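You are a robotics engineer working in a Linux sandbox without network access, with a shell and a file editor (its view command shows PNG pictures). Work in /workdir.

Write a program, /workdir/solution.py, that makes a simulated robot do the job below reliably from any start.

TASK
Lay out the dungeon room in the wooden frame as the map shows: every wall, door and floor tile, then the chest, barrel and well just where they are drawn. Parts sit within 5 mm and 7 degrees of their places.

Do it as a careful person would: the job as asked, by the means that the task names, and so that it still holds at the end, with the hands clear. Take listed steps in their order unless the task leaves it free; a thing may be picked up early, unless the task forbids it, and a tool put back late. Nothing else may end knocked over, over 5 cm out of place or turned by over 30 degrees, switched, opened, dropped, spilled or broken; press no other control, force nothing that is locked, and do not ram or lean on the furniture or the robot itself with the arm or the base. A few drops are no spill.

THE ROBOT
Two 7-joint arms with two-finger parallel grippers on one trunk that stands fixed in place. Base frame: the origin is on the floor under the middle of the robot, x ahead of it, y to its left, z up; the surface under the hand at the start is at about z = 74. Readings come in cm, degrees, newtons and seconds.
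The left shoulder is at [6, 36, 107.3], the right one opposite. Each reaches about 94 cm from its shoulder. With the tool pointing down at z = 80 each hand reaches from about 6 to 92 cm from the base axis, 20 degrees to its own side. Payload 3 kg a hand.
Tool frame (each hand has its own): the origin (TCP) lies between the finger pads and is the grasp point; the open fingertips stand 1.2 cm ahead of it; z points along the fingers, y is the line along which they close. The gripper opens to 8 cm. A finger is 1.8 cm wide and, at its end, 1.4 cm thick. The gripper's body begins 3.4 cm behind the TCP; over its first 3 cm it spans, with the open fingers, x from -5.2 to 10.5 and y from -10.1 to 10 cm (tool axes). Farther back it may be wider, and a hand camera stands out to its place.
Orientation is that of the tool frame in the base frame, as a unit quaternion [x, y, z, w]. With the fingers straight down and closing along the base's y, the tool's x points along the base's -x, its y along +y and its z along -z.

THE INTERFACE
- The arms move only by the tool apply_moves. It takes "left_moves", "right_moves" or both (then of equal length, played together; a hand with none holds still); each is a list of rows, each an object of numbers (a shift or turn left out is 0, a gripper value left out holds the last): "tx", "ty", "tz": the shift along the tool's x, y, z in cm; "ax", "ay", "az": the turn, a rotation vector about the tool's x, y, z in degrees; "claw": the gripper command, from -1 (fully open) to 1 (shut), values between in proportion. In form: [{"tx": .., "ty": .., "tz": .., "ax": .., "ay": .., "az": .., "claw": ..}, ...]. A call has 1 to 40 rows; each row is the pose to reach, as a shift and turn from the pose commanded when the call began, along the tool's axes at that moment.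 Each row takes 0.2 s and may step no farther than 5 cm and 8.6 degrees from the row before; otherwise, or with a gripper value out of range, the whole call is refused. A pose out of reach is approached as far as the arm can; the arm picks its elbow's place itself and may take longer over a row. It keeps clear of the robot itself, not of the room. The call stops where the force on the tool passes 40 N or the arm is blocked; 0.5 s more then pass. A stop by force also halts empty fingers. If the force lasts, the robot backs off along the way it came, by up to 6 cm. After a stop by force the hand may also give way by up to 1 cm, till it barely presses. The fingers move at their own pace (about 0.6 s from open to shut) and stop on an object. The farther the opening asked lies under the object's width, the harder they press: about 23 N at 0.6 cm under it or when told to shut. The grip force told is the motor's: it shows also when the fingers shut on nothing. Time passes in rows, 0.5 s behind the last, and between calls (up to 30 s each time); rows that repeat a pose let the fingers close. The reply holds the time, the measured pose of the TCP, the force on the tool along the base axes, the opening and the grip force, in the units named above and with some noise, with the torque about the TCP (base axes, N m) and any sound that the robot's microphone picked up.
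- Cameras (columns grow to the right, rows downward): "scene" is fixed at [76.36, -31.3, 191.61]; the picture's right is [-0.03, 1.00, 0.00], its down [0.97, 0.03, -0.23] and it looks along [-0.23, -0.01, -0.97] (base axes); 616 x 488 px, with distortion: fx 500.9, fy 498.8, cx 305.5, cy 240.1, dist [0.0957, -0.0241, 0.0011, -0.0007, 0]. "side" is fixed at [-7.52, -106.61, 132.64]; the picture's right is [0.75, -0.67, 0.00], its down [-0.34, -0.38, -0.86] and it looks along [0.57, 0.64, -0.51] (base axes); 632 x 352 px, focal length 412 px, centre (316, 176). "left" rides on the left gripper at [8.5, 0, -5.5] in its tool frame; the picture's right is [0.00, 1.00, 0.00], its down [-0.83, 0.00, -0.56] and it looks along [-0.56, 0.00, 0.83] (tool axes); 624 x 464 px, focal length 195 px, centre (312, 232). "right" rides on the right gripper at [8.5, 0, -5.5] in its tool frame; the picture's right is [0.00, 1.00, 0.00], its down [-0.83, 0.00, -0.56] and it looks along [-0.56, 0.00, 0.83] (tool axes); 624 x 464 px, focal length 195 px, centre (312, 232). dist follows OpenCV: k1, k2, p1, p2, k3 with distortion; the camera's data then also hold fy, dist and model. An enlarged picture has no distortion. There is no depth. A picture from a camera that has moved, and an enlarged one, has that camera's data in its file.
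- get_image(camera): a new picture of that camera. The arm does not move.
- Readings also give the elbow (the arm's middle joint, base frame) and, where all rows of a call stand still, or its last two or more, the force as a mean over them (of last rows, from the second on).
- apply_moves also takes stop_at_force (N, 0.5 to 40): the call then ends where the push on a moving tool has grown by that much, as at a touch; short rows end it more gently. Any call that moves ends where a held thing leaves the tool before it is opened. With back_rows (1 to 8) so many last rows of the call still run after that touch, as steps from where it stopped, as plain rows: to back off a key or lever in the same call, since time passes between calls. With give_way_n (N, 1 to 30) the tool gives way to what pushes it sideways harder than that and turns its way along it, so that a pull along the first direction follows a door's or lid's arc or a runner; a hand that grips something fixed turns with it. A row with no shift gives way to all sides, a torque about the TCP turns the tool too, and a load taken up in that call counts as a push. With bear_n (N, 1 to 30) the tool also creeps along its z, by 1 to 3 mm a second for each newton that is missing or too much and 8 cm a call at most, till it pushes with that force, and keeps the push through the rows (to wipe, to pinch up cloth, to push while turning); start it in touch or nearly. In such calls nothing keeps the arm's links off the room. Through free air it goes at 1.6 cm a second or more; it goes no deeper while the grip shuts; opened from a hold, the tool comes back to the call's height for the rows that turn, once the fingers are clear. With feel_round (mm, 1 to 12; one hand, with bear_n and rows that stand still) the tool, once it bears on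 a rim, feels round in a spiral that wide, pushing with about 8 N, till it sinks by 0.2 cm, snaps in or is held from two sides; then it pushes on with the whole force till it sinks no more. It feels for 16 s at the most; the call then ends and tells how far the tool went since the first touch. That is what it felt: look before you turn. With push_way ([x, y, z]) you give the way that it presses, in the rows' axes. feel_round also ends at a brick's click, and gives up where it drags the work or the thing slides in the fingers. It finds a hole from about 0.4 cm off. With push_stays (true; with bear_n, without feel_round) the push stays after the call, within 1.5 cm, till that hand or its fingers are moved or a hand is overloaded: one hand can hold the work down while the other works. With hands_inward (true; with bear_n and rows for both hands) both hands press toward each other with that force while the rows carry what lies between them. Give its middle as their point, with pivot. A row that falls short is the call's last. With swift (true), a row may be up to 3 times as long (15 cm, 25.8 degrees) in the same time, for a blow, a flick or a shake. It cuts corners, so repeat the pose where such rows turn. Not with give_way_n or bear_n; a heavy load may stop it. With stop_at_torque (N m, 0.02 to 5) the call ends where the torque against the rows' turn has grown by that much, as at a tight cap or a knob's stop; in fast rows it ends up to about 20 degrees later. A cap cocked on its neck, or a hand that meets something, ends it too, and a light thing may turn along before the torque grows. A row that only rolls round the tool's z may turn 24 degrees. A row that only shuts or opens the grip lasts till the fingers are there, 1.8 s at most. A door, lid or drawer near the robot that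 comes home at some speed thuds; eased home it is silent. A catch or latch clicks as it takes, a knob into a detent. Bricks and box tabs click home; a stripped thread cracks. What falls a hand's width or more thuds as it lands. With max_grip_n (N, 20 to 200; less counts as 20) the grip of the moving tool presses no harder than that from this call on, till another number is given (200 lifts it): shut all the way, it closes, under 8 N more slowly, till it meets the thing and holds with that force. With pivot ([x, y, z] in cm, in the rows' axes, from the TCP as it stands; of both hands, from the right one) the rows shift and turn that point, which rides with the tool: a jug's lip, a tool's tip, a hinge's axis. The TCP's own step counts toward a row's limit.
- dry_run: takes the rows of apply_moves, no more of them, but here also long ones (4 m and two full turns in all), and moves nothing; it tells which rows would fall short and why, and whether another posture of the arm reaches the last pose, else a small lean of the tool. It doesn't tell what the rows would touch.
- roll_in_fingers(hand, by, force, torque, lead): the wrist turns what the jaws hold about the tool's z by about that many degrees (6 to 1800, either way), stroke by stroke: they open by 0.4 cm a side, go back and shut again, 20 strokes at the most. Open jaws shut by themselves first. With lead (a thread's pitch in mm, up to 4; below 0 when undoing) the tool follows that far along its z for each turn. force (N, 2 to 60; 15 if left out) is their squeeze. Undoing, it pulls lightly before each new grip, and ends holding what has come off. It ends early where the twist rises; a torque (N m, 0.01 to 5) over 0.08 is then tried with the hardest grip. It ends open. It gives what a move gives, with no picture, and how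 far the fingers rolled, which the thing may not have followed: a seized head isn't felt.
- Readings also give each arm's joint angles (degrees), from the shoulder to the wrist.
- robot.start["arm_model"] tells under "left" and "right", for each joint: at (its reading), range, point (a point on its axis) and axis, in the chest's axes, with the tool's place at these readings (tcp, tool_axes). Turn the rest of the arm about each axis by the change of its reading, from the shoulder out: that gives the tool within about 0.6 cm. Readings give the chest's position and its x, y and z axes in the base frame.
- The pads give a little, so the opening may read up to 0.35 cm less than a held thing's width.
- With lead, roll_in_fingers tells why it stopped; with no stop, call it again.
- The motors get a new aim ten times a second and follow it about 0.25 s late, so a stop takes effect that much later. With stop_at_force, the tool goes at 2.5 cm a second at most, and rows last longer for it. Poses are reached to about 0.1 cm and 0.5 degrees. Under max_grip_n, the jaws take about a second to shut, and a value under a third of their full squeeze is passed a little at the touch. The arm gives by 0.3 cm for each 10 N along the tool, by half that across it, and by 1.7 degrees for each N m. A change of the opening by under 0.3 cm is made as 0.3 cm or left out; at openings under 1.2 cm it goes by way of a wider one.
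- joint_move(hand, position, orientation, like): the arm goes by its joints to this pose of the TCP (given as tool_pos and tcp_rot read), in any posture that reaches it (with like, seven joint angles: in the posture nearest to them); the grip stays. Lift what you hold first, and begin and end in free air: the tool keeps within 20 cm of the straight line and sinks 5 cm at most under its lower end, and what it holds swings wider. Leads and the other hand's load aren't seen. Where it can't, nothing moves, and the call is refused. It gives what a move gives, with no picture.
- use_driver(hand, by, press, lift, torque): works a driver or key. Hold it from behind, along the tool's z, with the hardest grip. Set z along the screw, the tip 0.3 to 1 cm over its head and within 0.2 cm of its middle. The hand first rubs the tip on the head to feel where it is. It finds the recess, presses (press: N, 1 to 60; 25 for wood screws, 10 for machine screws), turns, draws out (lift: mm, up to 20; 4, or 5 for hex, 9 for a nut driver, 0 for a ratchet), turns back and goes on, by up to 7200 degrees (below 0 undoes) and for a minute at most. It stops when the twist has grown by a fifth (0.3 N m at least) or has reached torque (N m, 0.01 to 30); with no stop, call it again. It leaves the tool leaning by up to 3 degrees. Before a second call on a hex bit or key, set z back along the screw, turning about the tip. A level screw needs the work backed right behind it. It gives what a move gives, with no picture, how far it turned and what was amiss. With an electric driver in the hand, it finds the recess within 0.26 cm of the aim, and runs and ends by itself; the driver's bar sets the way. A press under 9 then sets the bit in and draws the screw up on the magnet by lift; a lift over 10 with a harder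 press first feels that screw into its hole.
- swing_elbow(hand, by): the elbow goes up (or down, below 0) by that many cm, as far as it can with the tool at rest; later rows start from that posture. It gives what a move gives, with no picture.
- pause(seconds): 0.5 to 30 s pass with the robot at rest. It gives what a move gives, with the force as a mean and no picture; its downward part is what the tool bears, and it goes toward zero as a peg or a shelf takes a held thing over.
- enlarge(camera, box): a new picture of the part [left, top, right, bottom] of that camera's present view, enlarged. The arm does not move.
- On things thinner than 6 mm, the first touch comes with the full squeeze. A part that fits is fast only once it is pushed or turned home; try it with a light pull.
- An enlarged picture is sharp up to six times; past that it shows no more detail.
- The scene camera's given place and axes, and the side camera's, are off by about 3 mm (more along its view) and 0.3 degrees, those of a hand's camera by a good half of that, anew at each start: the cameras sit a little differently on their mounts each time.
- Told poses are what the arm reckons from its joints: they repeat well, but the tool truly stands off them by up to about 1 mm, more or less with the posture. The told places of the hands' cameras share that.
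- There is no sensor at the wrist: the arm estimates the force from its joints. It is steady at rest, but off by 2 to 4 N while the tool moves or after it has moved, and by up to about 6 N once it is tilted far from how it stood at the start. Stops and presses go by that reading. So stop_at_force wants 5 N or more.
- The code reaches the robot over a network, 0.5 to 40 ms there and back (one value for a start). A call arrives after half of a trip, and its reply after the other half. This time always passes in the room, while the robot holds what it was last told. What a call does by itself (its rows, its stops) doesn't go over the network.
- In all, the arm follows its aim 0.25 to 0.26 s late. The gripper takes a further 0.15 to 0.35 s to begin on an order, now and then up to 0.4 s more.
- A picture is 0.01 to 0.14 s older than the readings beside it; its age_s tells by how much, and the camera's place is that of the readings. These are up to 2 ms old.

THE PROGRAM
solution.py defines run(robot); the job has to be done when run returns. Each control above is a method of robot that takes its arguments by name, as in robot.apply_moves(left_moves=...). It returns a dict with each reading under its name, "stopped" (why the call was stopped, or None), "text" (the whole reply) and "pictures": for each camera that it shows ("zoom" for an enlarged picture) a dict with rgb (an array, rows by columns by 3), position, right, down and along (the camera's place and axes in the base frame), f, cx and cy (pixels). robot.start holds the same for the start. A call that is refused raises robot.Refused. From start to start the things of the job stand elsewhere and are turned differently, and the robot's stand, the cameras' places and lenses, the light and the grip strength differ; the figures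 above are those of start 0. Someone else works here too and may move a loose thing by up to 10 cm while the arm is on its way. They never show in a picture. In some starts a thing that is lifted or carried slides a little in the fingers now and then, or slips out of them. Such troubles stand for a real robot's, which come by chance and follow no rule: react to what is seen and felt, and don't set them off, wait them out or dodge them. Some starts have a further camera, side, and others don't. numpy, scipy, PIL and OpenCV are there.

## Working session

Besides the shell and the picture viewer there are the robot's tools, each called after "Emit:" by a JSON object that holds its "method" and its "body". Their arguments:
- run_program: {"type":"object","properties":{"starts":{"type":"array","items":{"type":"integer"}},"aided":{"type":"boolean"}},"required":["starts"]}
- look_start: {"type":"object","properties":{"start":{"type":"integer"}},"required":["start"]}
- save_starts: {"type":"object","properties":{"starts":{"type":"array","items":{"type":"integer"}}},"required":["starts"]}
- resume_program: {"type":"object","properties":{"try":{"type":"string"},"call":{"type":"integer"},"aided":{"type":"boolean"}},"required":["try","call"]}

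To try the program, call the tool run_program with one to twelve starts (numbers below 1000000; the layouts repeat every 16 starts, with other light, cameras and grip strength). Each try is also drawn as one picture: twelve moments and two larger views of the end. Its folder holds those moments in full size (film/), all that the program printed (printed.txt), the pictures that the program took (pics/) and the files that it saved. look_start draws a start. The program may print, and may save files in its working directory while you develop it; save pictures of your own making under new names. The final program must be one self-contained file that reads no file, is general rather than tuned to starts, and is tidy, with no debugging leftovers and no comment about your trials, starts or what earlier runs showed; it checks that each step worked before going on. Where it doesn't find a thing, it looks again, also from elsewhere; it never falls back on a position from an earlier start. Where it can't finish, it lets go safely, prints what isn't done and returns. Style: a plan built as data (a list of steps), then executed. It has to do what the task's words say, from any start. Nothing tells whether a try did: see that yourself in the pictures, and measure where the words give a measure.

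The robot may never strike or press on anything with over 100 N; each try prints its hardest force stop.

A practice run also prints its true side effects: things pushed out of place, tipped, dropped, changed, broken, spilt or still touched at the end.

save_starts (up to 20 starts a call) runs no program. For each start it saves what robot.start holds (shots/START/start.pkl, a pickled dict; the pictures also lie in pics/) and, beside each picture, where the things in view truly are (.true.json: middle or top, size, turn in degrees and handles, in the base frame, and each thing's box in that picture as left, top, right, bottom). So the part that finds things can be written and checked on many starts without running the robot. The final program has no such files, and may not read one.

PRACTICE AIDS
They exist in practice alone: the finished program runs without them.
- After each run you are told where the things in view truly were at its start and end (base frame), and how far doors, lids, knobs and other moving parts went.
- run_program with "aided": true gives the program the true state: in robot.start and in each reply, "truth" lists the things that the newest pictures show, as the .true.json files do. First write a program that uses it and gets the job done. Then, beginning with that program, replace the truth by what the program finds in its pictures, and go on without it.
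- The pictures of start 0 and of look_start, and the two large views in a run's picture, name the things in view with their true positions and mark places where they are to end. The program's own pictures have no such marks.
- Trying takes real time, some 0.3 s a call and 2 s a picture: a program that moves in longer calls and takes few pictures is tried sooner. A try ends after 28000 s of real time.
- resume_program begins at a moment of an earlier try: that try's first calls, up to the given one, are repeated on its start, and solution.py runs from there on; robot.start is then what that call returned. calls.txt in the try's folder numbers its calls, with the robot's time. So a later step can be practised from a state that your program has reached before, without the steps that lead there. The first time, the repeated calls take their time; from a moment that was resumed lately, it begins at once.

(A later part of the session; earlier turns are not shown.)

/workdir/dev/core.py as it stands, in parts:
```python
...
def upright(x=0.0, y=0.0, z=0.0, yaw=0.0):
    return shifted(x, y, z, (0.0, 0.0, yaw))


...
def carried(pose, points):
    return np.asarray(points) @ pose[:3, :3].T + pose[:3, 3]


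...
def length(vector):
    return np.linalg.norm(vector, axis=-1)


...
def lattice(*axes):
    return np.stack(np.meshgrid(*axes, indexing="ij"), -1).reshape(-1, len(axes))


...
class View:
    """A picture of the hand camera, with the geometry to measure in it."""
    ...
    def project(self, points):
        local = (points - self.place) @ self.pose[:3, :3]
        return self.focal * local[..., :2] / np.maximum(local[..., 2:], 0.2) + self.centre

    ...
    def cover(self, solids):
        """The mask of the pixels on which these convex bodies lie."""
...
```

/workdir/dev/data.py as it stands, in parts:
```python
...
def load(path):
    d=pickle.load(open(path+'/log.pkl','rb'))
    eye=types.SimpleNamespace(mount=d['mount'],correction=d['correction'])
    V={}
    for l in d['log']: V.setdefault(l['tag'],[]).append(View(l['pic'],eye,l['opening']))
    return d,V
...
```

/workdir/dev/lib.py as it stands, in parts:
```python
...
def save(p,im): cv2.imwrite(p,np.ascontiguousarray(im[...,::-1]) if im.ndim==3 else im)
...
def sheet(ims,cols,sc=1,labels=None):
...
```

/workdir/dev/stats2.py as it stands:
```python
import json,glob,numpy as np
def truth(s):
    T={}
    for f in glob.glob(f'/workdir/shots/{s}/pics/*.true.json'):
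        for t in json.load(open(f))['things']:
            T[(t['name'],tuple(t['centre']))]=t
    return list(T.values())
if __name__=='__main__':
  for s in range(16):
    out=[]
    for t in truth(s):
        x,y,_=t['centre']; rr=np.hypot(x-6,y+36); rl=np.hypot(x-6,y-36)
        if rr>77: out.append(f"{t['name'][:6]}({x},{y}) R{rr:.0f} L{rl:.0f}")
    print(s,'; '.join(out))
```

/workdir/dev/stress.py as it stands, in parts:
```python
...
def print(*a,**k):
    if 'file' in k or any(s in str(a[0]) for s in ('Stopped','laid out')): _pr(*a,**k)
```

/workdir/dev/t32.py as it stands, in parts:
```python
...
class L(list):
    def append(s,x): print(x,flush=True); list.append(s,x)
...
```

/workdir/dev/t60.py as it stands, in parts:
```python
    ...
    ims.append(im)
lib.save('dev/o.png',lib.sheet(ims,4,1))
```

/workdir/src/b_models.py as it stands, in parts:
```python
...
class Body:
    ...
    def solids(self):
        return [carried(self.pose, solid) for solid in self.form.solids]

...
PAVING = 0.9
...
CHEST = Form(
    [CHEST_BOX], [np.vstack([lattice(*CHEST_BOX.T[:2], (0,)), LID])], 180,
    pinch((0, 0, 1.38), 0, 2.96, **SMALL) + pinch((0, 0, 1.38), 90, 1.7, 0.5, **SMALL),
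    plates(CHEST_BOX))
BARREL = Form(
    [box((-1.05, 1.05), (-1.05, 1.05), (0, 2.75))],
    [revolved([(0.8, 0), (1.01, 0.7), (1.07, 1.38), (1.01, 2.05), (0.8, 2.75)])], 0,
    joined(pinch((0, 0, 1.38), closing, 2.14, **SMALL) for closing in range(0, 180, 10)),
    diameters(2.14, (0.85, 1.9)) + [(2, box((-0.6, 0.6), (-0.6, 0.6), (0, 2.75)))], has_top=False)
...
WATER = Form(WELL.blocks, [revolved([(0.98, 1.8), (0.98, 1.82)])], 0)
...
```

View /workdir/dev/o1.png

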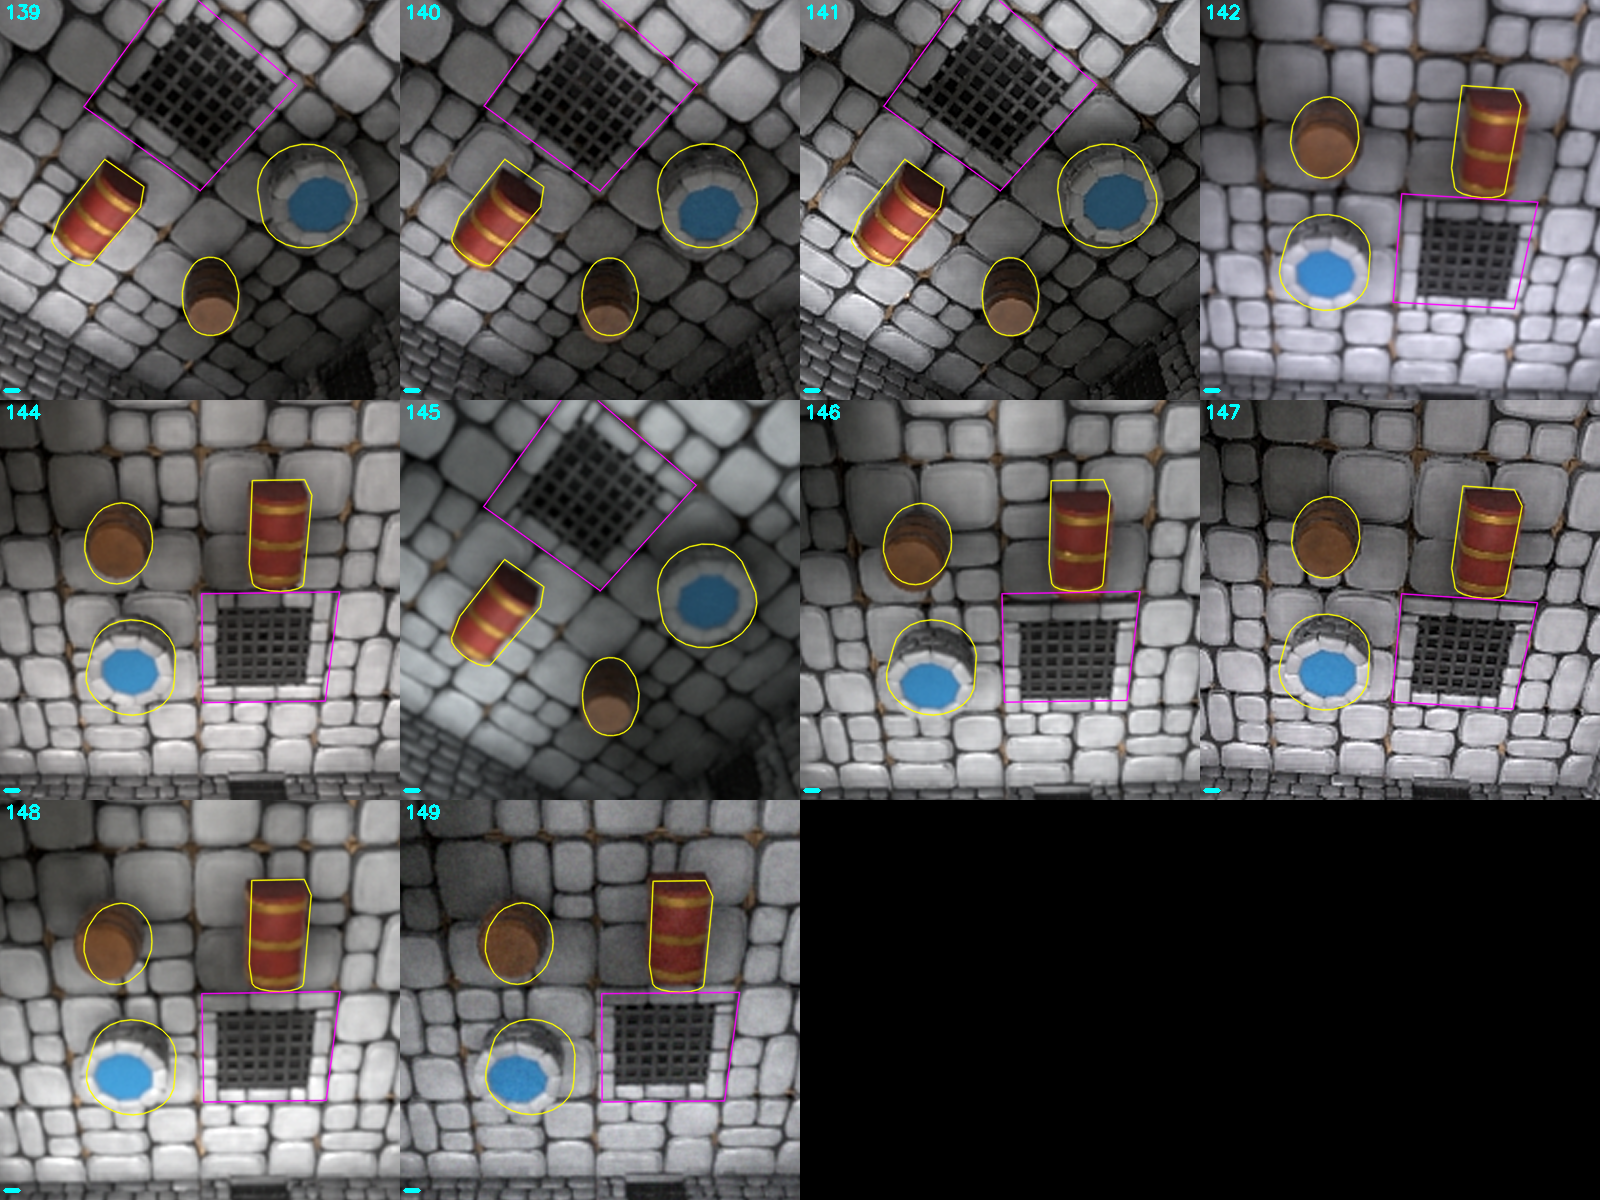

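View /workdir/dev/o2.png

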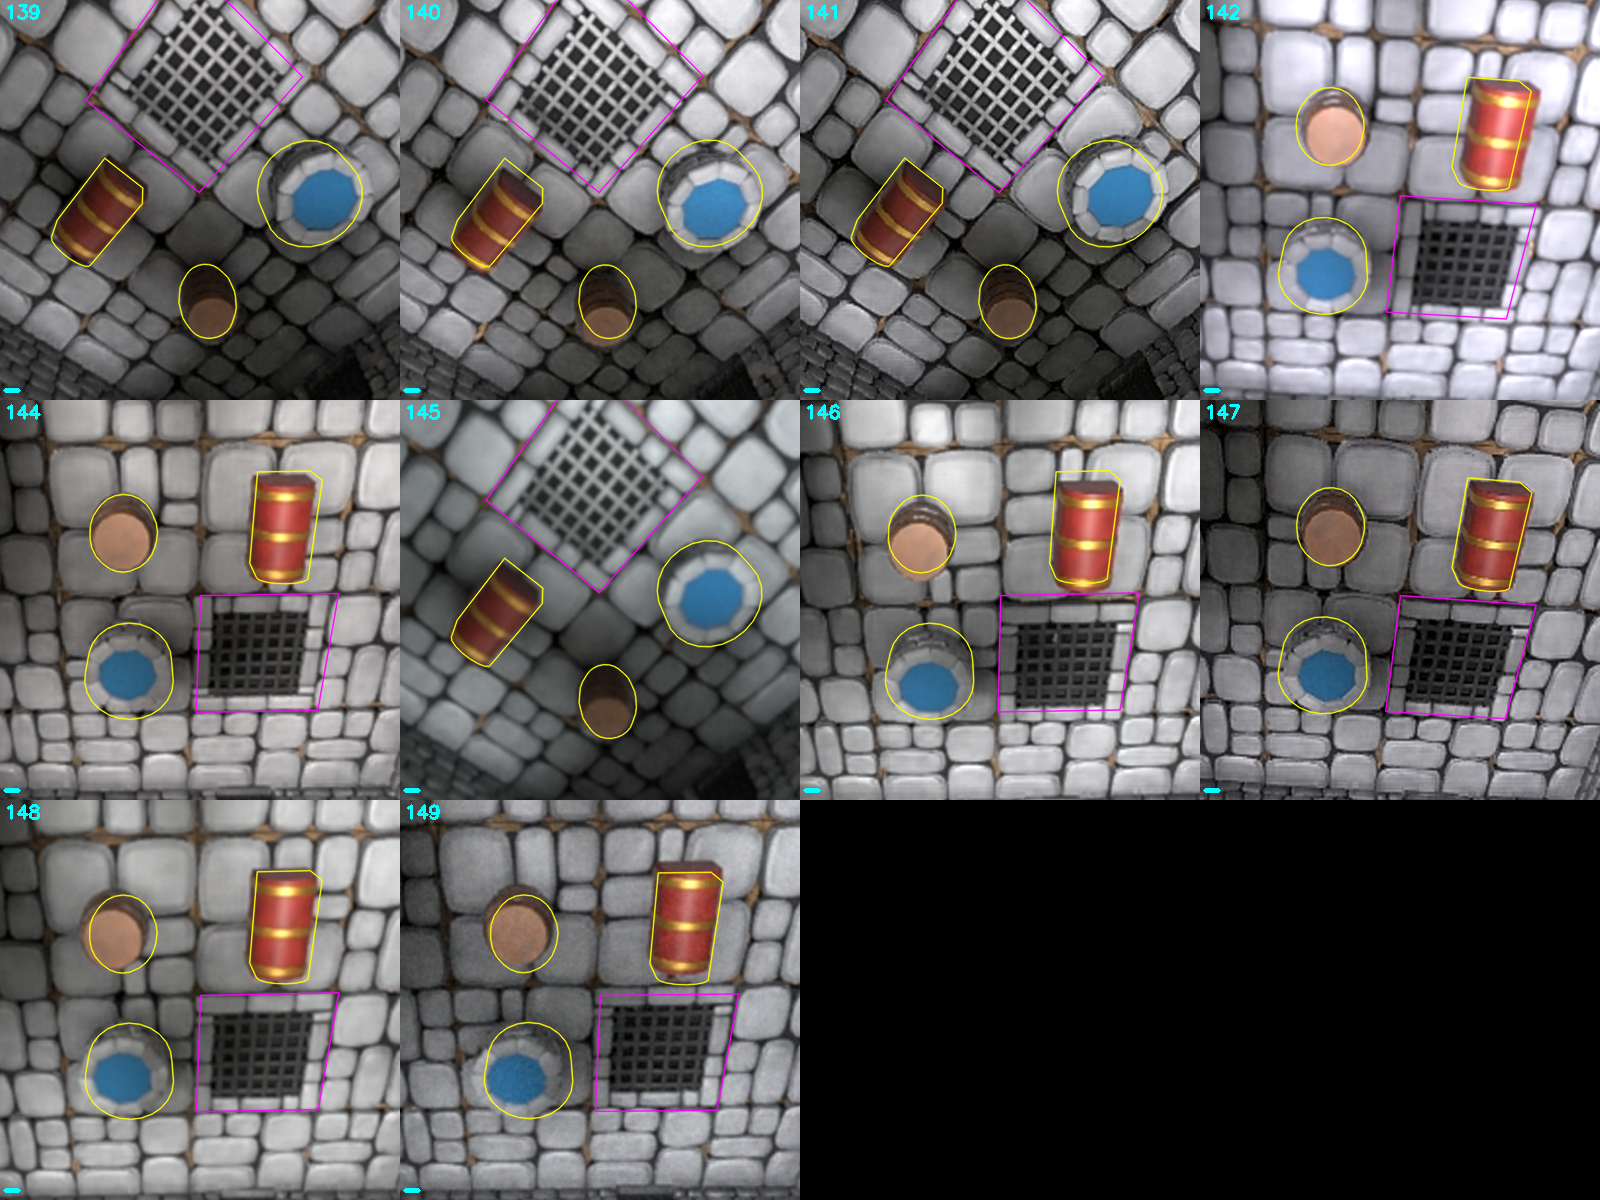

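```bash
cd /workdir; sed -n 205,300p src/b_models.py
```

```text
FRAME = Form([box(WHOLE, WHOLE, (-FRAME_FLOOR, 0))]
             + [box(*spans, (0, RIM)) for side in (SIDE, -SIDE)
                for spans in ((side, WHOLE), (WHOLE, side))],
             [corners(grown(box(WHOLE, WHOLE, (-FRAME_FLOOR, RIM)), 0.15))])

PLAN_SIDE = 24.1            # the square plan on the map; the map's origin is its middle
MAP_SPAN, MAP_FOOT = (-14.5, 28.1), -15.2
MAP = Form([box(MAP_SPAN, (MAP_FOOT, -MAP_FOOT), (-13.0, 0.0))],
           [np.array([(x, y, z) for x in np.add(MAP_SPAN, (-0.3, 0.3))
                      for y, z in ((-15.7, 0.3), (15.6, 0.3), (15.6, -1.0), (-5.8, -17.2))])])

TILE = 5.08
HALF = TILE / 2
PAVING = 0.9
WALL_TOP = 5.9
WALL_MIDDLE = 1.98
WALL_THICK = 1.06
WALL_SPAN = WALL_MIDDLE + np.array([-0.5, 0.5]) * WALL_THICK

FLOOR = box((-HALF, HALF), (-HALF, HALF), (0.0, PAVING))
NORTH_WALL = box((-HALF, HALF), WALL_SPAN, (0.0, WALL_TOP))
WEST_WALL = box(-WALL_SPAN, (-HALF, HALF), (0.0, WALL_TOP))
PAVED = [corners(box((-HALF, HALF), (-HALF, HALF), (0.0, 0.25))), corners(FLOOR, 0.2)]
NORTH_STONES, WEST_STONES = corners(NORTH_WALL, 0.15), corners(WEST_WALL, 0.15)
LID = [(x, 0.85 * np.cos(a), 1.5 + 0.6 * np.sin(a))
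       for x in (-1.48, 1.48) for a in np.linspace(0, np.pi, 9)]
CHEST_BOX = box((-1.48, 1.48), (-0.85, 0.85), (0, 2.1))


def plates(*blocks):
    return [(axis, block) for block in blocks for axis in range(3)]


def diameters(width, heights):
    across = box((-width / 2, width / 2), (-0.45, 0.45), heights)
    return [(0, across), (1, across[:, [1, 0, 2]])]


SMALL = {"depth": 0.53, "skews": (0, -6, 6)}
FAR = {"skews": (0, -8, 8, -15, 15, -22, 22), "sweeps": (0, -1, 1)}
FLAT = Form(
    [FLOOR], PAVED, 90,
    joined(pinch((0, along, z), 0, TILE, cost + abs(along))
           + pinch((along, 0, z), 90, TILE, cost + abs(along))
           for z, cost in ((0.2, 0), (0.42, 1), (0.65, 2), (0.85, 3))
           for along in (0, -1, 1, -1.9, 1.9)),
    plates(FLOOR))
STRAIGHT = Form(
    [FLOOR, NORTH_WALL], PAVED + [NORTH_STONES], 360,
    joined([pinch((0, WALL_MIDDLE, 3.9), 90, WALL_THICK), pinch((0, WALL_MIDDLE, 4.2), 0, TILE, 2)]
           + [pinch((x, WALL_MIDDLE, 4.5), 90, WALL_THICK, 3, **FAR) for x in (-1.6, 1.6)]),
    plates(FLOOR, NORTH_WALL))
CORNER = Form(
    [FLOOR, NORTH_WALL, WEST_WALL], STRAIGHT.solids + [WEST_STONES], 360,
    joined(pinch((along, WALL_MIDDLE, z), 90, WALL_THICK, cost, **more)
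           + pinch((-WALL_MIDDLE, -along, z), 0, WALL_THICK, cost, **more)
           for along, z, cost, more in ((0.4, 3.9, 0, {}), (1.6, 4.4, 2, FAR))),
    plates(FLOOR, NORTH_WALL, WEST_WALL))
CHEST = Form(
    [CHEST_BOX], [np.vstack([lattice(*CHEST_BOX.T[:2], (0,)), LID])], 180,
    pinch((0, 0, 1.38), 0, 2.96, **SMALL) + pinch((0, 0, 1.38), 90, 1.7, 0.5, **SMALL),
    plates(CHEST_BOX))
BARREL = Form(
    [box((-1.05, 1.05), (-1.05, 1.05), (0, 2.75))],
    [revolved([(0.8, 0), (1.01, 0.7), (1.07, 1.38), (1.01, 2.05), (0.8, 2.75)])], 0,
    joined(pinch((0, 0, 1.38), closing, 2.14, **SMALL) for closing in range(0, 180, 10)),
    diameters(2.14, (0.85, 1.9)) + [(2, box((-0.6, 0.6), (-0.6, 0.6), (0, 2.75)))], has_top=False)
WELL = Form(
    [box((-1.6, 1.6), (-1.6, 1.6), (0, 2.0))],
    [revolved([(1.46, 0), (1.6, 0.2), (1.6, 1.8), (1.46, 2.0)])], 0,
    joined(pinch((0, 0, 1.38), closing, 3.2, **SMALL) for closing in range(0, 180, 10)),
    diameters(3.2, (0.1, 1.9)) + [(2, box((-1.2, 1.2), (-1.2, 1.2), (0, 2.0)))])
WATER = Form(WELL.blocks, [revolved([(0.98, 1.8), (0.98, 1.82)])], 0)

FORMS = {"flagstone": FLAT, "grate": FLAT, "wall": STRAIGHT, "door": STRAIGHT,
         "corner": CORNER, "door corner": CORNER, "chest": CHEST, "barrel": BARREL, "well": WELL}
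PROPS = ("chest", "barrel", "well")

HAND_BODY = [box((-2.1, 2.1), (-9.4, 9.4), (-11.6, -3.4)),
             box((-2.1, 2.1), (-10.2, 10.2), (-11.6, -4.1)),
             box((7.2, 10.9), (-1.5, 1.5), (-8.5, -4.9)),
             box((2.0, 8.0), (-0.7, 0.7), (-10.0, -6.7)),
             box((-5.3, -2.1), (-2.0, 2.0), (-8.3, -4.4)),
             box((-3.0, 3.0), (-9.0, 9.0), (-15.5, -11.0)),
             box((-4.3, 4.3), (-4.3, 4.3), (-26.0, -11.0))]
# The space through which the hand's camera sees what the fingers hold.
SIGHT = Form([box((x - 0.45, x + 0.45), (0.24 * x - 2.4, 2.4 - 0.24 * x), (0.25 - 0.73 * x, 1.15 - 0.73 * x))
              for x in spaced(3.4, 8.5, 0.85)])

PAD_STEP = 0.3
PAD = lattice(spaced(-0.75, 0.75, PAD_STEP), [0.0], spaced(-1.65, -0.15, PAD_STEP))     # from the tips


def finger_boxes(opening):
    parts = [(0.95, 0.0, 1.45, -0.65, TIP), (1.05, 0.8, 2.0, -1.5, -0.6),
             (1.1, 1.05, 2.55, -3.4, -1.5)]
```

```bash
cd /workdir; cat > dev/t61.py <<'E'
from data import *
import json
# true grate middles at the end, and frame middles (mean of the true tiles)
G={139:(63.7,-39.6),140:(63.8,-39.6),141:(63.9,-39.6),142:(63.9,-34.7),144:(63.7,-39.6),145:(68.8,-39.6),146:(63.7,-39.7),147:(63.8,-34.7),148:(63.8,-39.6),149:(68.8,-39.6)}
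C={139:(61.23,-37.06),140:(61.22,-37.04),141:(61.31,-37.02),142:(61.28,-32.09),144:(61.24,-37.07),145:(66.23,-37.0),
   146:(61.21,-37.06),147:(61.27,-32.06),148:(61.24,-37.11),149:(66.26,-37.03)}
eye=types.SimpleNamespace(mount=np.eye(4),correction=np.eye(4))
Z=74.95+PAVING
def fit(v,mask,kind,x,y,yaw,turns=(0,)):
    best=None
    ys,xs=np.nonzero(mask)
    for t in turns:
      for dx in np.arange(-.7,.71,.05):
        for dy in np.arange(-.7,.71,.05):
            pts=carried(upright(x+dx,y+dy,Z,yaw+t),kind.solids[0])
            c=v.cover([pts])>0
            sc=(c&mask).sum()/(c|mask).sum()
            if best is None or sc>best[0]: best=(sc,dx,dy,t)
    return best
for s,c in C.items():
    fs=sorted(glob.glob(f'runs/038_start{s}/pics/*zoom.png'),key=lambda f:int(f.split('/')[-1].split('_')[0]))
    out=[]
    for f in fs[-2:]:
        p=json.load(open(f[:-4]+'.json')); p['rgb']=cv2.imread(f)[...,::-1]
        v=View(p,eye,8); im=cv2.GaussianBlur(v.rgb,(0,0),.8)+4; im/=np.median(im.reshape(-1,3)[(im.std(-1)/im.mean(-1)).ravel()<.1],0)
        r,g,b=im.transpose(2,0,1); tot=r+g+b
        row=[]
        for name,form,x,y,yaw,m in (('well',WATER,-2.585,-2.585,0,(b-r)/tot>.15),('barrel',BARREL,-2.585,2.585,0,(r-b)/tot>.09),('chest',CHEST,2.585,2.585,90,(r-b)/tot>.12)):
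            near=cv2.dilate(v.cover([carried(upright(c[0]+x,c[1]+y,Z,yaw),form.solids[0])]),np.ones((17,17)))>0
            m=cv2.morphologyEx((m&near).astype(np.uint8),cv2.MORPH_OPEN,np.ones((4,4)))
            n,lab,st,_=cv2.connectedComponentsWithStats(m); m=lab==1+st[1:,4].argmax()
            row.append(fit(v,m,form,c[0]+x,c[1]+y,yaw,range(-8,9,2) if name=='chest' else (0,)))
        out.append(row)
    o=np.mean(out,0)
    print(s,' '.join(f"{n}: iou {a[0]:.2f} d=({a[1]*10:+.1f},{a[2]*10:+.1f}) |{np.hypot(a[1],a[2])*10:.1f}| mm"+(f" turn {a[3]:+.0f}" if n=='chest' else '') for n,a in zip(('well','barrel','chest'),o)),
      ' common (%.1f,%.1f)'%tuple(o[:,1:3].mean(0)*10))
E
time python3 dev/t61.py
```

```text
139 well: iou 0.95 d=(-3.0,-3.0) |4.2| mm barrel: iou 0.88 d=(-3.0,+1.3) |3.2| mm chest: iou 0.91 d=(-1.5,-1.0) |1.8| mm turn +1  common (-2.5,-0.9)
140 well: iou 0.95 d=(-3.0,+1.8) |3.5| mm barrel: iou 0.88 d=(-3.0,+5.0) |5.8| mm chest: iou 0.90 d=(-2.7,+3.3) |4.3| mm turn +0  common (-2.9,3.3)
141 well: iou 0.95 d=(-1.5,-2.7) |3.1| mm barrel: iou 0.85 d=(-2.7,+1.8) |3.3| mm chest: iou 0.92 d=(-2.7,+0.8) |2.9| mm turn -1  common (-2.3,-0.1)
142 well: iou 0.96 d=(+1.5,-0.2) |1.5| mm barrel: iou 0.84 d=(+2.3,-1.5) |2.7| mm chest: iou 0.93 d=(+3.8,-2.2) |4.4| mm turn +1  common (2.5,-1.3)
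144 well: iou 0.93 d=(+0.5,+2.8) |2.8| mm barrel: iou 0.81 d=(+0.0,-1.0) |1.0| mm chest: iou 0.89 d=(-0.2,-2.0) |2.0| mm turn +2  common (0.1,-0.1)
145 well: iou 0.93 d=(+0.3,-0.7) |0.8| mm barrel: iou 0.83 d=(-1.5,+2.0) |2.5| mm chest: iou 0.86 d=(-0.5,+2.0) |2.1| mm turn +2  common (-0.6,1.1)
146 well: iou 0.97 d=(+0.3,-3.5) |3.5| mm barrel: iou 0.83 d=(-0.2,-4.2) |4.3| mm chest: iou 0.93 d=(+2.3,-5.2) |5.7| mm turn +0  common (0.8,-4.3)
147 well: iou 0.97 d=(+2.5,-0.5) |2.5| mm barrel: iou 0.86 d=(+0.8,-2.0) |2.1| mm chest: iou 0.91 d=(+2.0,-2.0) |2.8| mm turn +2  common (1.8,-1.5)
148 well: iou 0.97 d=(-1.5,+0.8) |1.7| mm barrel: iou 0.86 d=(-2.5,+0.0) |2.5| mm chest: iou 0.92 d=(-0.2,-1.0) |1.0| mm turn -1  common (-1.4,-0.1)
149 well: iou 0.96 d=(-3.7,-0.2) |3.8| mm barrel: iou 0.90 d=(-1.7,+1.0) |2.0| mm chest: iou 0.94 d=(+0.0,+1.5) |1.5| mm turn +1  common (-1.8,0.8)
real	2m11.009s
user	2m10.977s
sys	0m0.252s
```

```bash
cd /workdir; cat > dev/t62.py <<'E'
from data import *
import json
G={139:(63.7,-39.6),140:(63.8,-39.6),141:(63.9,-39.6),142:(63.9,-34.7),144:(63.7,-39.6),145:(68.8,-39.6),146:(63.7,-39.7),147:(63.8,-34.7),148:(63.8,-39.6),149:(68.8,-39.6)}
RAW={139:[(-3,-3),(-3,1.3),(-1.5,-1)],140:[(-3,1.8),(-3,5),(-2.7,3.3)],141:[(-1.5,-2.7),(-2.7,1.8),(-2.7,.8)],142:[(1.5,-.2),(2.3,-1.5),(3.8,-2.2)],
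144:[(.5,2.8),(0,-1),(-.2,-2)],145:[(.3,-.7),(-1.5,2),(-.5,2)],146:[(.3,-3.5),(-.2,-4.2),(2.3,-5.2)],147:[(2.5,-.5),(.8,-2),(2,-2)],148:[(-1.5,.8),(-2.5,0),(-.2,-1)],149:[(-3.7,-.2),(-1.7,1),(0,1.5)]}
eye=types.SimpleNamespace(mount=np.eye(4),correction=np.eye(4))
Z=74.95+PAVING; N=321; ims=[]
for s,c in G.items():
    fs=sorted(glob.glob(f'runs/038_start{s}/pics/*zoom.png'),key=lambda f:int(f.split('/')[-1].split('_')[0]))
    ds=[]
    for f in fs[-2:]:
        p=json.load(open(f[:-4]+'.json')); p['rgb']=cv2.imread(f)[...,::-1]
        v=View(p,eye,8); a=np.linspace(-4,4,N)
        px=v.project(lattice(c[0]+a,c[1]+a,[Z])).reshape(N,N,2).astype(np.float32)
        im=cv2.remap(v.rgb,px[...,0],px[...,1],cv2.INTER_CUBIC); g=np.log(im.mean(-1).clip(0)+6)
        d=[]
        for prof in (np.median(g[90:231],0),np.median(g[:,90:231],1))[::-1]:
            pr=gaussian_filter1d(prof,1.5); val=gaussian_filter1d(prof,8)-pr     # dark seams
            k=np.arange(-24,25); sc=np.minimum(val[160+k-102],val[160+k+102])+.5*(val[160+k-102]+val[160+k+102]); d.append(k[sc.argmax()]*.25)
        ds.append(d)
        o=(im/np.percentile(im,98)*255).clip(0,255).astype(np.uint8).copy(); cx,cy=160+d[1]*4,160+d[0]*4
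        cv2.rectangle(o,(int(cx-102),int(cy-102)),(int(cx+102),int(cy+102)),(255,255,0),1); cv2.putText(o,str(s),(4,18),0,.6,(0,255,255),2); ims.append(o)
    e=np.mean(ds,0)
    print(s,'grate seen off by',np.round(ds,1).tolist(),' props off (well, barrel, chest) mm',np.round(length(np.array(RAW[s])-e),1))
lib.save('dev/o.png',lib.sheet(ims,5,1))
E
python3 dev/t62.py
```

```text
139 grate seen off by [[-1.2, -2.5], [-1.2, -2.5]]  props off (well, barrel, chest) mm [1.8 4.2 1.5]
140 grate seen off by [[-1.8, 2.2], [-1.8, 2.2]]  props off (well, barrel, chest) mm [1.3 3.  1.4]
141 grate seen off by [[-0.5, -0.8], [-0.8, -0.5]]  props off (well, barrel, chest) mm [2.3 3.2 2.5]
142 grate seen off by [[2.0, -1.5], [1.2, -2.0]]  props off (well, barrel, chest) mm [1.6 0.7 2.2]
144 grate seen off by [[-1.2, -0.2], [-0.8, 0.5]]  props off (well, barrel, chest) mm [3.1 1.5 2.3]
145 grate seen off by [[-0.8, 0.8], [-0.5, 0.8]]  props off (well, barrel, chest) mm [1.7 1.5 1.3]
146 grate seen off by [[0.8, -3.5], [0.5, -4.0]]  props off (well, barrel, chest) mm [0.4 0.9 2.2]
147 grate seen off by [[1.0, -0.2], [0.8, 0.0]]  props off (well, barrel, chest) mm [1.7 1.9 2.2]
148 grate seen off by [[-1.5, -0.8], [-1.5, -0.8]]  props off (well, barrel, chest) mm [1.6 1.2 1.3]
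149 grate seen off by [[-1.5, 2.8], [-1.8, 2.5]]  props off (well, barrel, chest) mm [3.5 1.6 2. ]
```

View /workdir/dev/o.png

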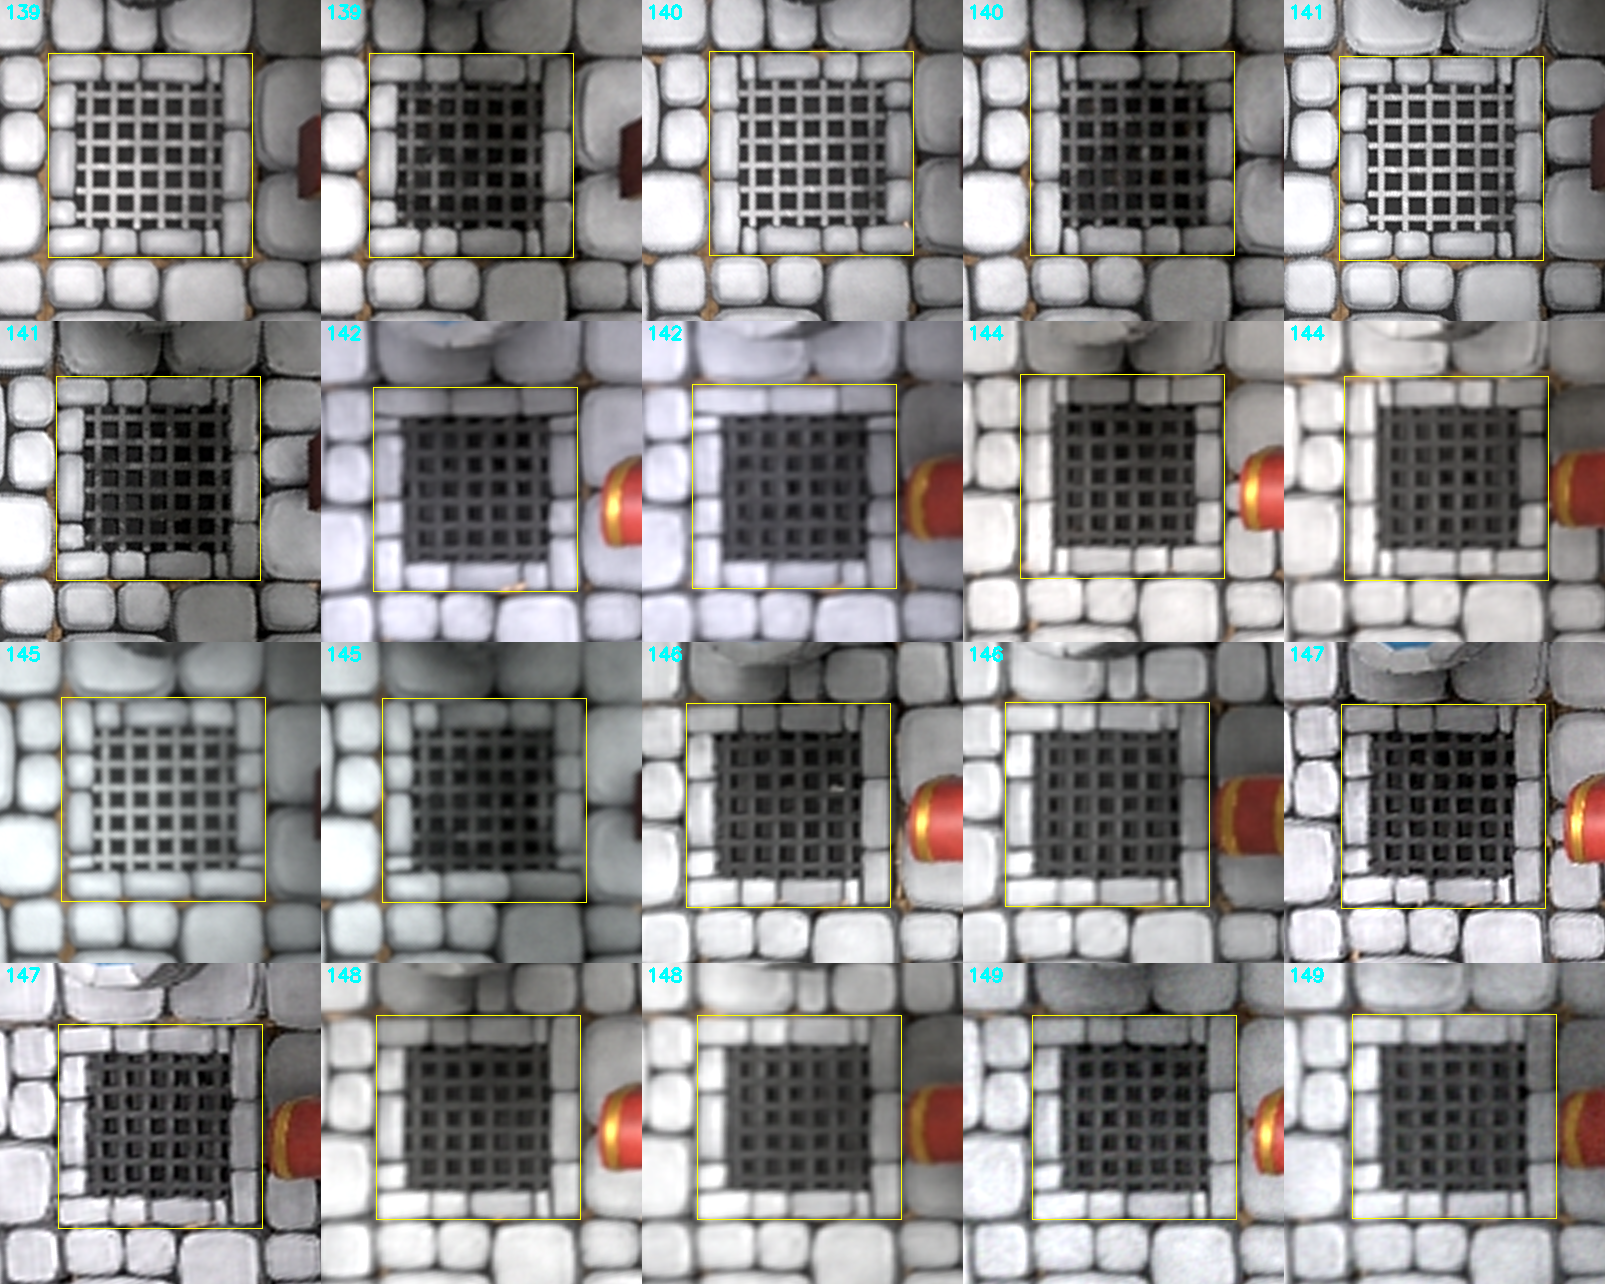

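```bash
cd /workdir; cat src/l_job.py
```

```text
# ---------------------------------------------------------------------------- executing the plan

class Job:
    """Always does the first step of the plan that is not done; a step may come undone again."""

    def __init__(self, worker, plan):
        self.worker, self.scene, self.plan = worker, worker.scene, plan
        self.lays = [step for step in plan if isinstance(step, Lay)]
        self.pieces = {}            # for each Lay, the piece that was put there
        self.doubts = []            # places that have to be inspected
        self.tried, self.finished = set(), set()
        self.attempts = Counter()   # for each step, while so many pieces are laid
        self.actions = {Recover: self.recover, Survey: self.survey, Tidy: self.tidy, Lay: self.lay,
                        Push: self.push, KeepInReach: self.keep_in_reach, Check: self.check}

    def is_done(self, step):
        match step:
            case Recover():
                return not (self.worker.hold or self.doubts)
            case Survey():
                return not self.missing()
            case Tidy():
                return not self.scene.astray()
            case Lay():
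                return self.pieces.get(step) in self.scene.laid
            case Push(lay):
                return self.is_done(lay) and self.pieces[lay].is_at(self.goal(lay), 0.36, 0.3, 5)
        return step in self.finished

    def undone(self):
        return [step for step in self.plan if not self.is_done(step)]

    def goal(self, lay):
        return self.scene.in_frame(lay.place)

    def wanted(self):
        return Counter(lay.kind for lay in self.lays if not self.is_done(lay))

    def stock(self):
        return Counter(piece.kind for piece in self.scene.loose)

    def missing(self):
        return self.wanted() - self.stock()

    def surplus(self):
        return self.stock() - self.wanted()

    def execute(self):
        while undone := self.undone():
            step = undone[0]
            self.tried.add(step)
            self.attempts[step, len(self.scene.laid)] += 1
            if self.attempts[step, len(self.scene.laid)] > step.patience:
                raise Stuck(f"{step} failed too often")
            try:
                self.actions[type(step)](step)
            except (Trouble, self.worker.arm.robot.Refused) as trouble:
                print(f"{step}: {trouble}")
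                if getattr(trouble, "place", None) is not None:
                    self.doubts.append(trouble.place)
            self.accept()

    def accept(self):
        """Count just those pieces as laid that are seen to lie where a step has tried to put them."""
        for lay in self.lays:
            bounds = (FINGER_ROOM + 1, 0.7, 15) if Push(lay) in self.plan else IN_PLACE
            if self.is_done(lay) and not (piece := self.pieces[lay]).is_at(self.goal(lay), *bounds):
                self.scene.loosen(piece, piece.pose)
            for piece in self.scene.loose:
                if (lay in self.tried and not self.is_done(lay) and piece.kind == lay.kind
                        and piece.is_at(self.goal(lay), *bounds)):
                    self.scene.loose.remove(piece)
                    self.scene.laid.append(piece)
                    self.pieces = {other: own for other, own in self.pieces.items() if own is not piece}
                    self.pieces[lay] = piece

    def recover(self, _):
        if self.worker.hold:
            return self.worker.lay_down()
        self.worker.rise()
        place = self.doubts[0]
        self.doubts = [other for other in self.doubts if length((other - place)[:2]) > 6]
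        self.worker.inspect(place)

    def survey(self, step):
        """Look over the whole mat, and again at what is unclear; inspect what may be missing."""
        worker, scene = self.worker, self.scene
        views = worker.look_over_mat((0, 6, -6)[(self.attempts[step, len(scene.laid)] - 1) % 3])
        for side in (1, -1, 0):
            scene.recognise(views)
            unclear = [piece for piece in scene.loose if piece.kind is None or piece.doubtful
                       or (side < 0 and self.missing() and piece.kind in self.surplus())]
            if not side or not (unclear or self.missing()):
                break
            views += filter(None, [worker.look_at_faces(piece, side) for piece in unclear])
        for piece in unclear:           # a kind that does not show is the one that is left over
            kinds = [kind for kind in self.missing() if FORMS[kind] is piece.form]
            if piece.kind is None and not piece.doubtful and len(kinds) == 1:
                piece.kind = kinds[0]
        if missing := self.missing():
            strangers = joined(sorted((piece for piece in scene.loose if piece.kind == kind),
                                      key=attrgetter("match"))[:count] for kind, count in self.surplus().items())
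            scene.loose = [piece for piece in scene.loose if piece not in strangers]
            scene.lost = [Body(FORMS[kind], np.eye(4), kind) for kind in missing.elements()]
            self.doubts += [piece.place for piece in strangers or [scene.frame]]

    def tidy(self, _):
        self.worker.set_aside(max(self.scene.astray(), key=attrgetter("bottom")))

    def lay(self, step):
        worker = self.worker
        pieces = [piece for piece in self.scene.loose if piece.kind == step.kind]
        move = worker.planner.best_move(pieces, ways_in(step, self.scene))
        if move is None:
            worker.set_aside(max(pieces, key=lambda piece: worker.arm.leeway(hand_pose(piece.place))))
        elif move.blockers:
            worker.set_aside(move.blockers[0])
        else:
            worker.carry_out(move)

    def push(self, step):
        self.worker.push(self.pieces[step.lay], self.goal(step.lay))

    def keep_in_reach(self, step):
        finished = Scene(self.scene.frame.pose, self.scene.board.pose)
        finished.laid = [Body(FORMS[lay.kind], self.goal(lay)) for lay in self.lays if lay.kind not in PROPS]
        planner = Planner(finished, self.worker.arm)
        prop = next(piece for piece in self.scene.loose if piece.kind == step.kind)
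        if planner.best_move([prop], planner.ways_aside(prop)):
            self.finished.add(step)
        else:
            self.worker.set_aside(prop)

    def check(self, step):
        for prop in [piece for piece in self.scene.laid if piece.kind in PROPS]:
            self.scene.lose(prop)
        self.worker.inspect(self.scene.frame.place)
        self.accept()
        if self.undone()[0] == step:
            self.finished.add(step)


def run(robot):
    arm, job = Arm(robot, "right"), None
    try:
        other = Arm(robot, "left")
        other.move(hand_pose((32, min(other.pose[1, 3], 20), 112)), hand_pose((30, 34, 112)))
        eye = Eye(robot, arm)
        scene, drawing = orient(arm, eye)
        job = Job(Worker(arm, eye, scene), build_plan(drawing))
        job.execute()
        print("The room is laid out.")
    except (Stuck, robot.Refused) as reason:
        print(f"Stopped: {reason}. Not done:", "; ".join(map(str, job.undone())) if job else "everything")
    with suppress(Trouble, robot.Refused):
        if job and job.worker.hold:
            job.worker.put_down_here()
    arm.move(at_height(arm.pose, max(arm.pose[2, 3], TABLE_ABOUT + 16)), hand_pose((45, -36, 102)))
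```

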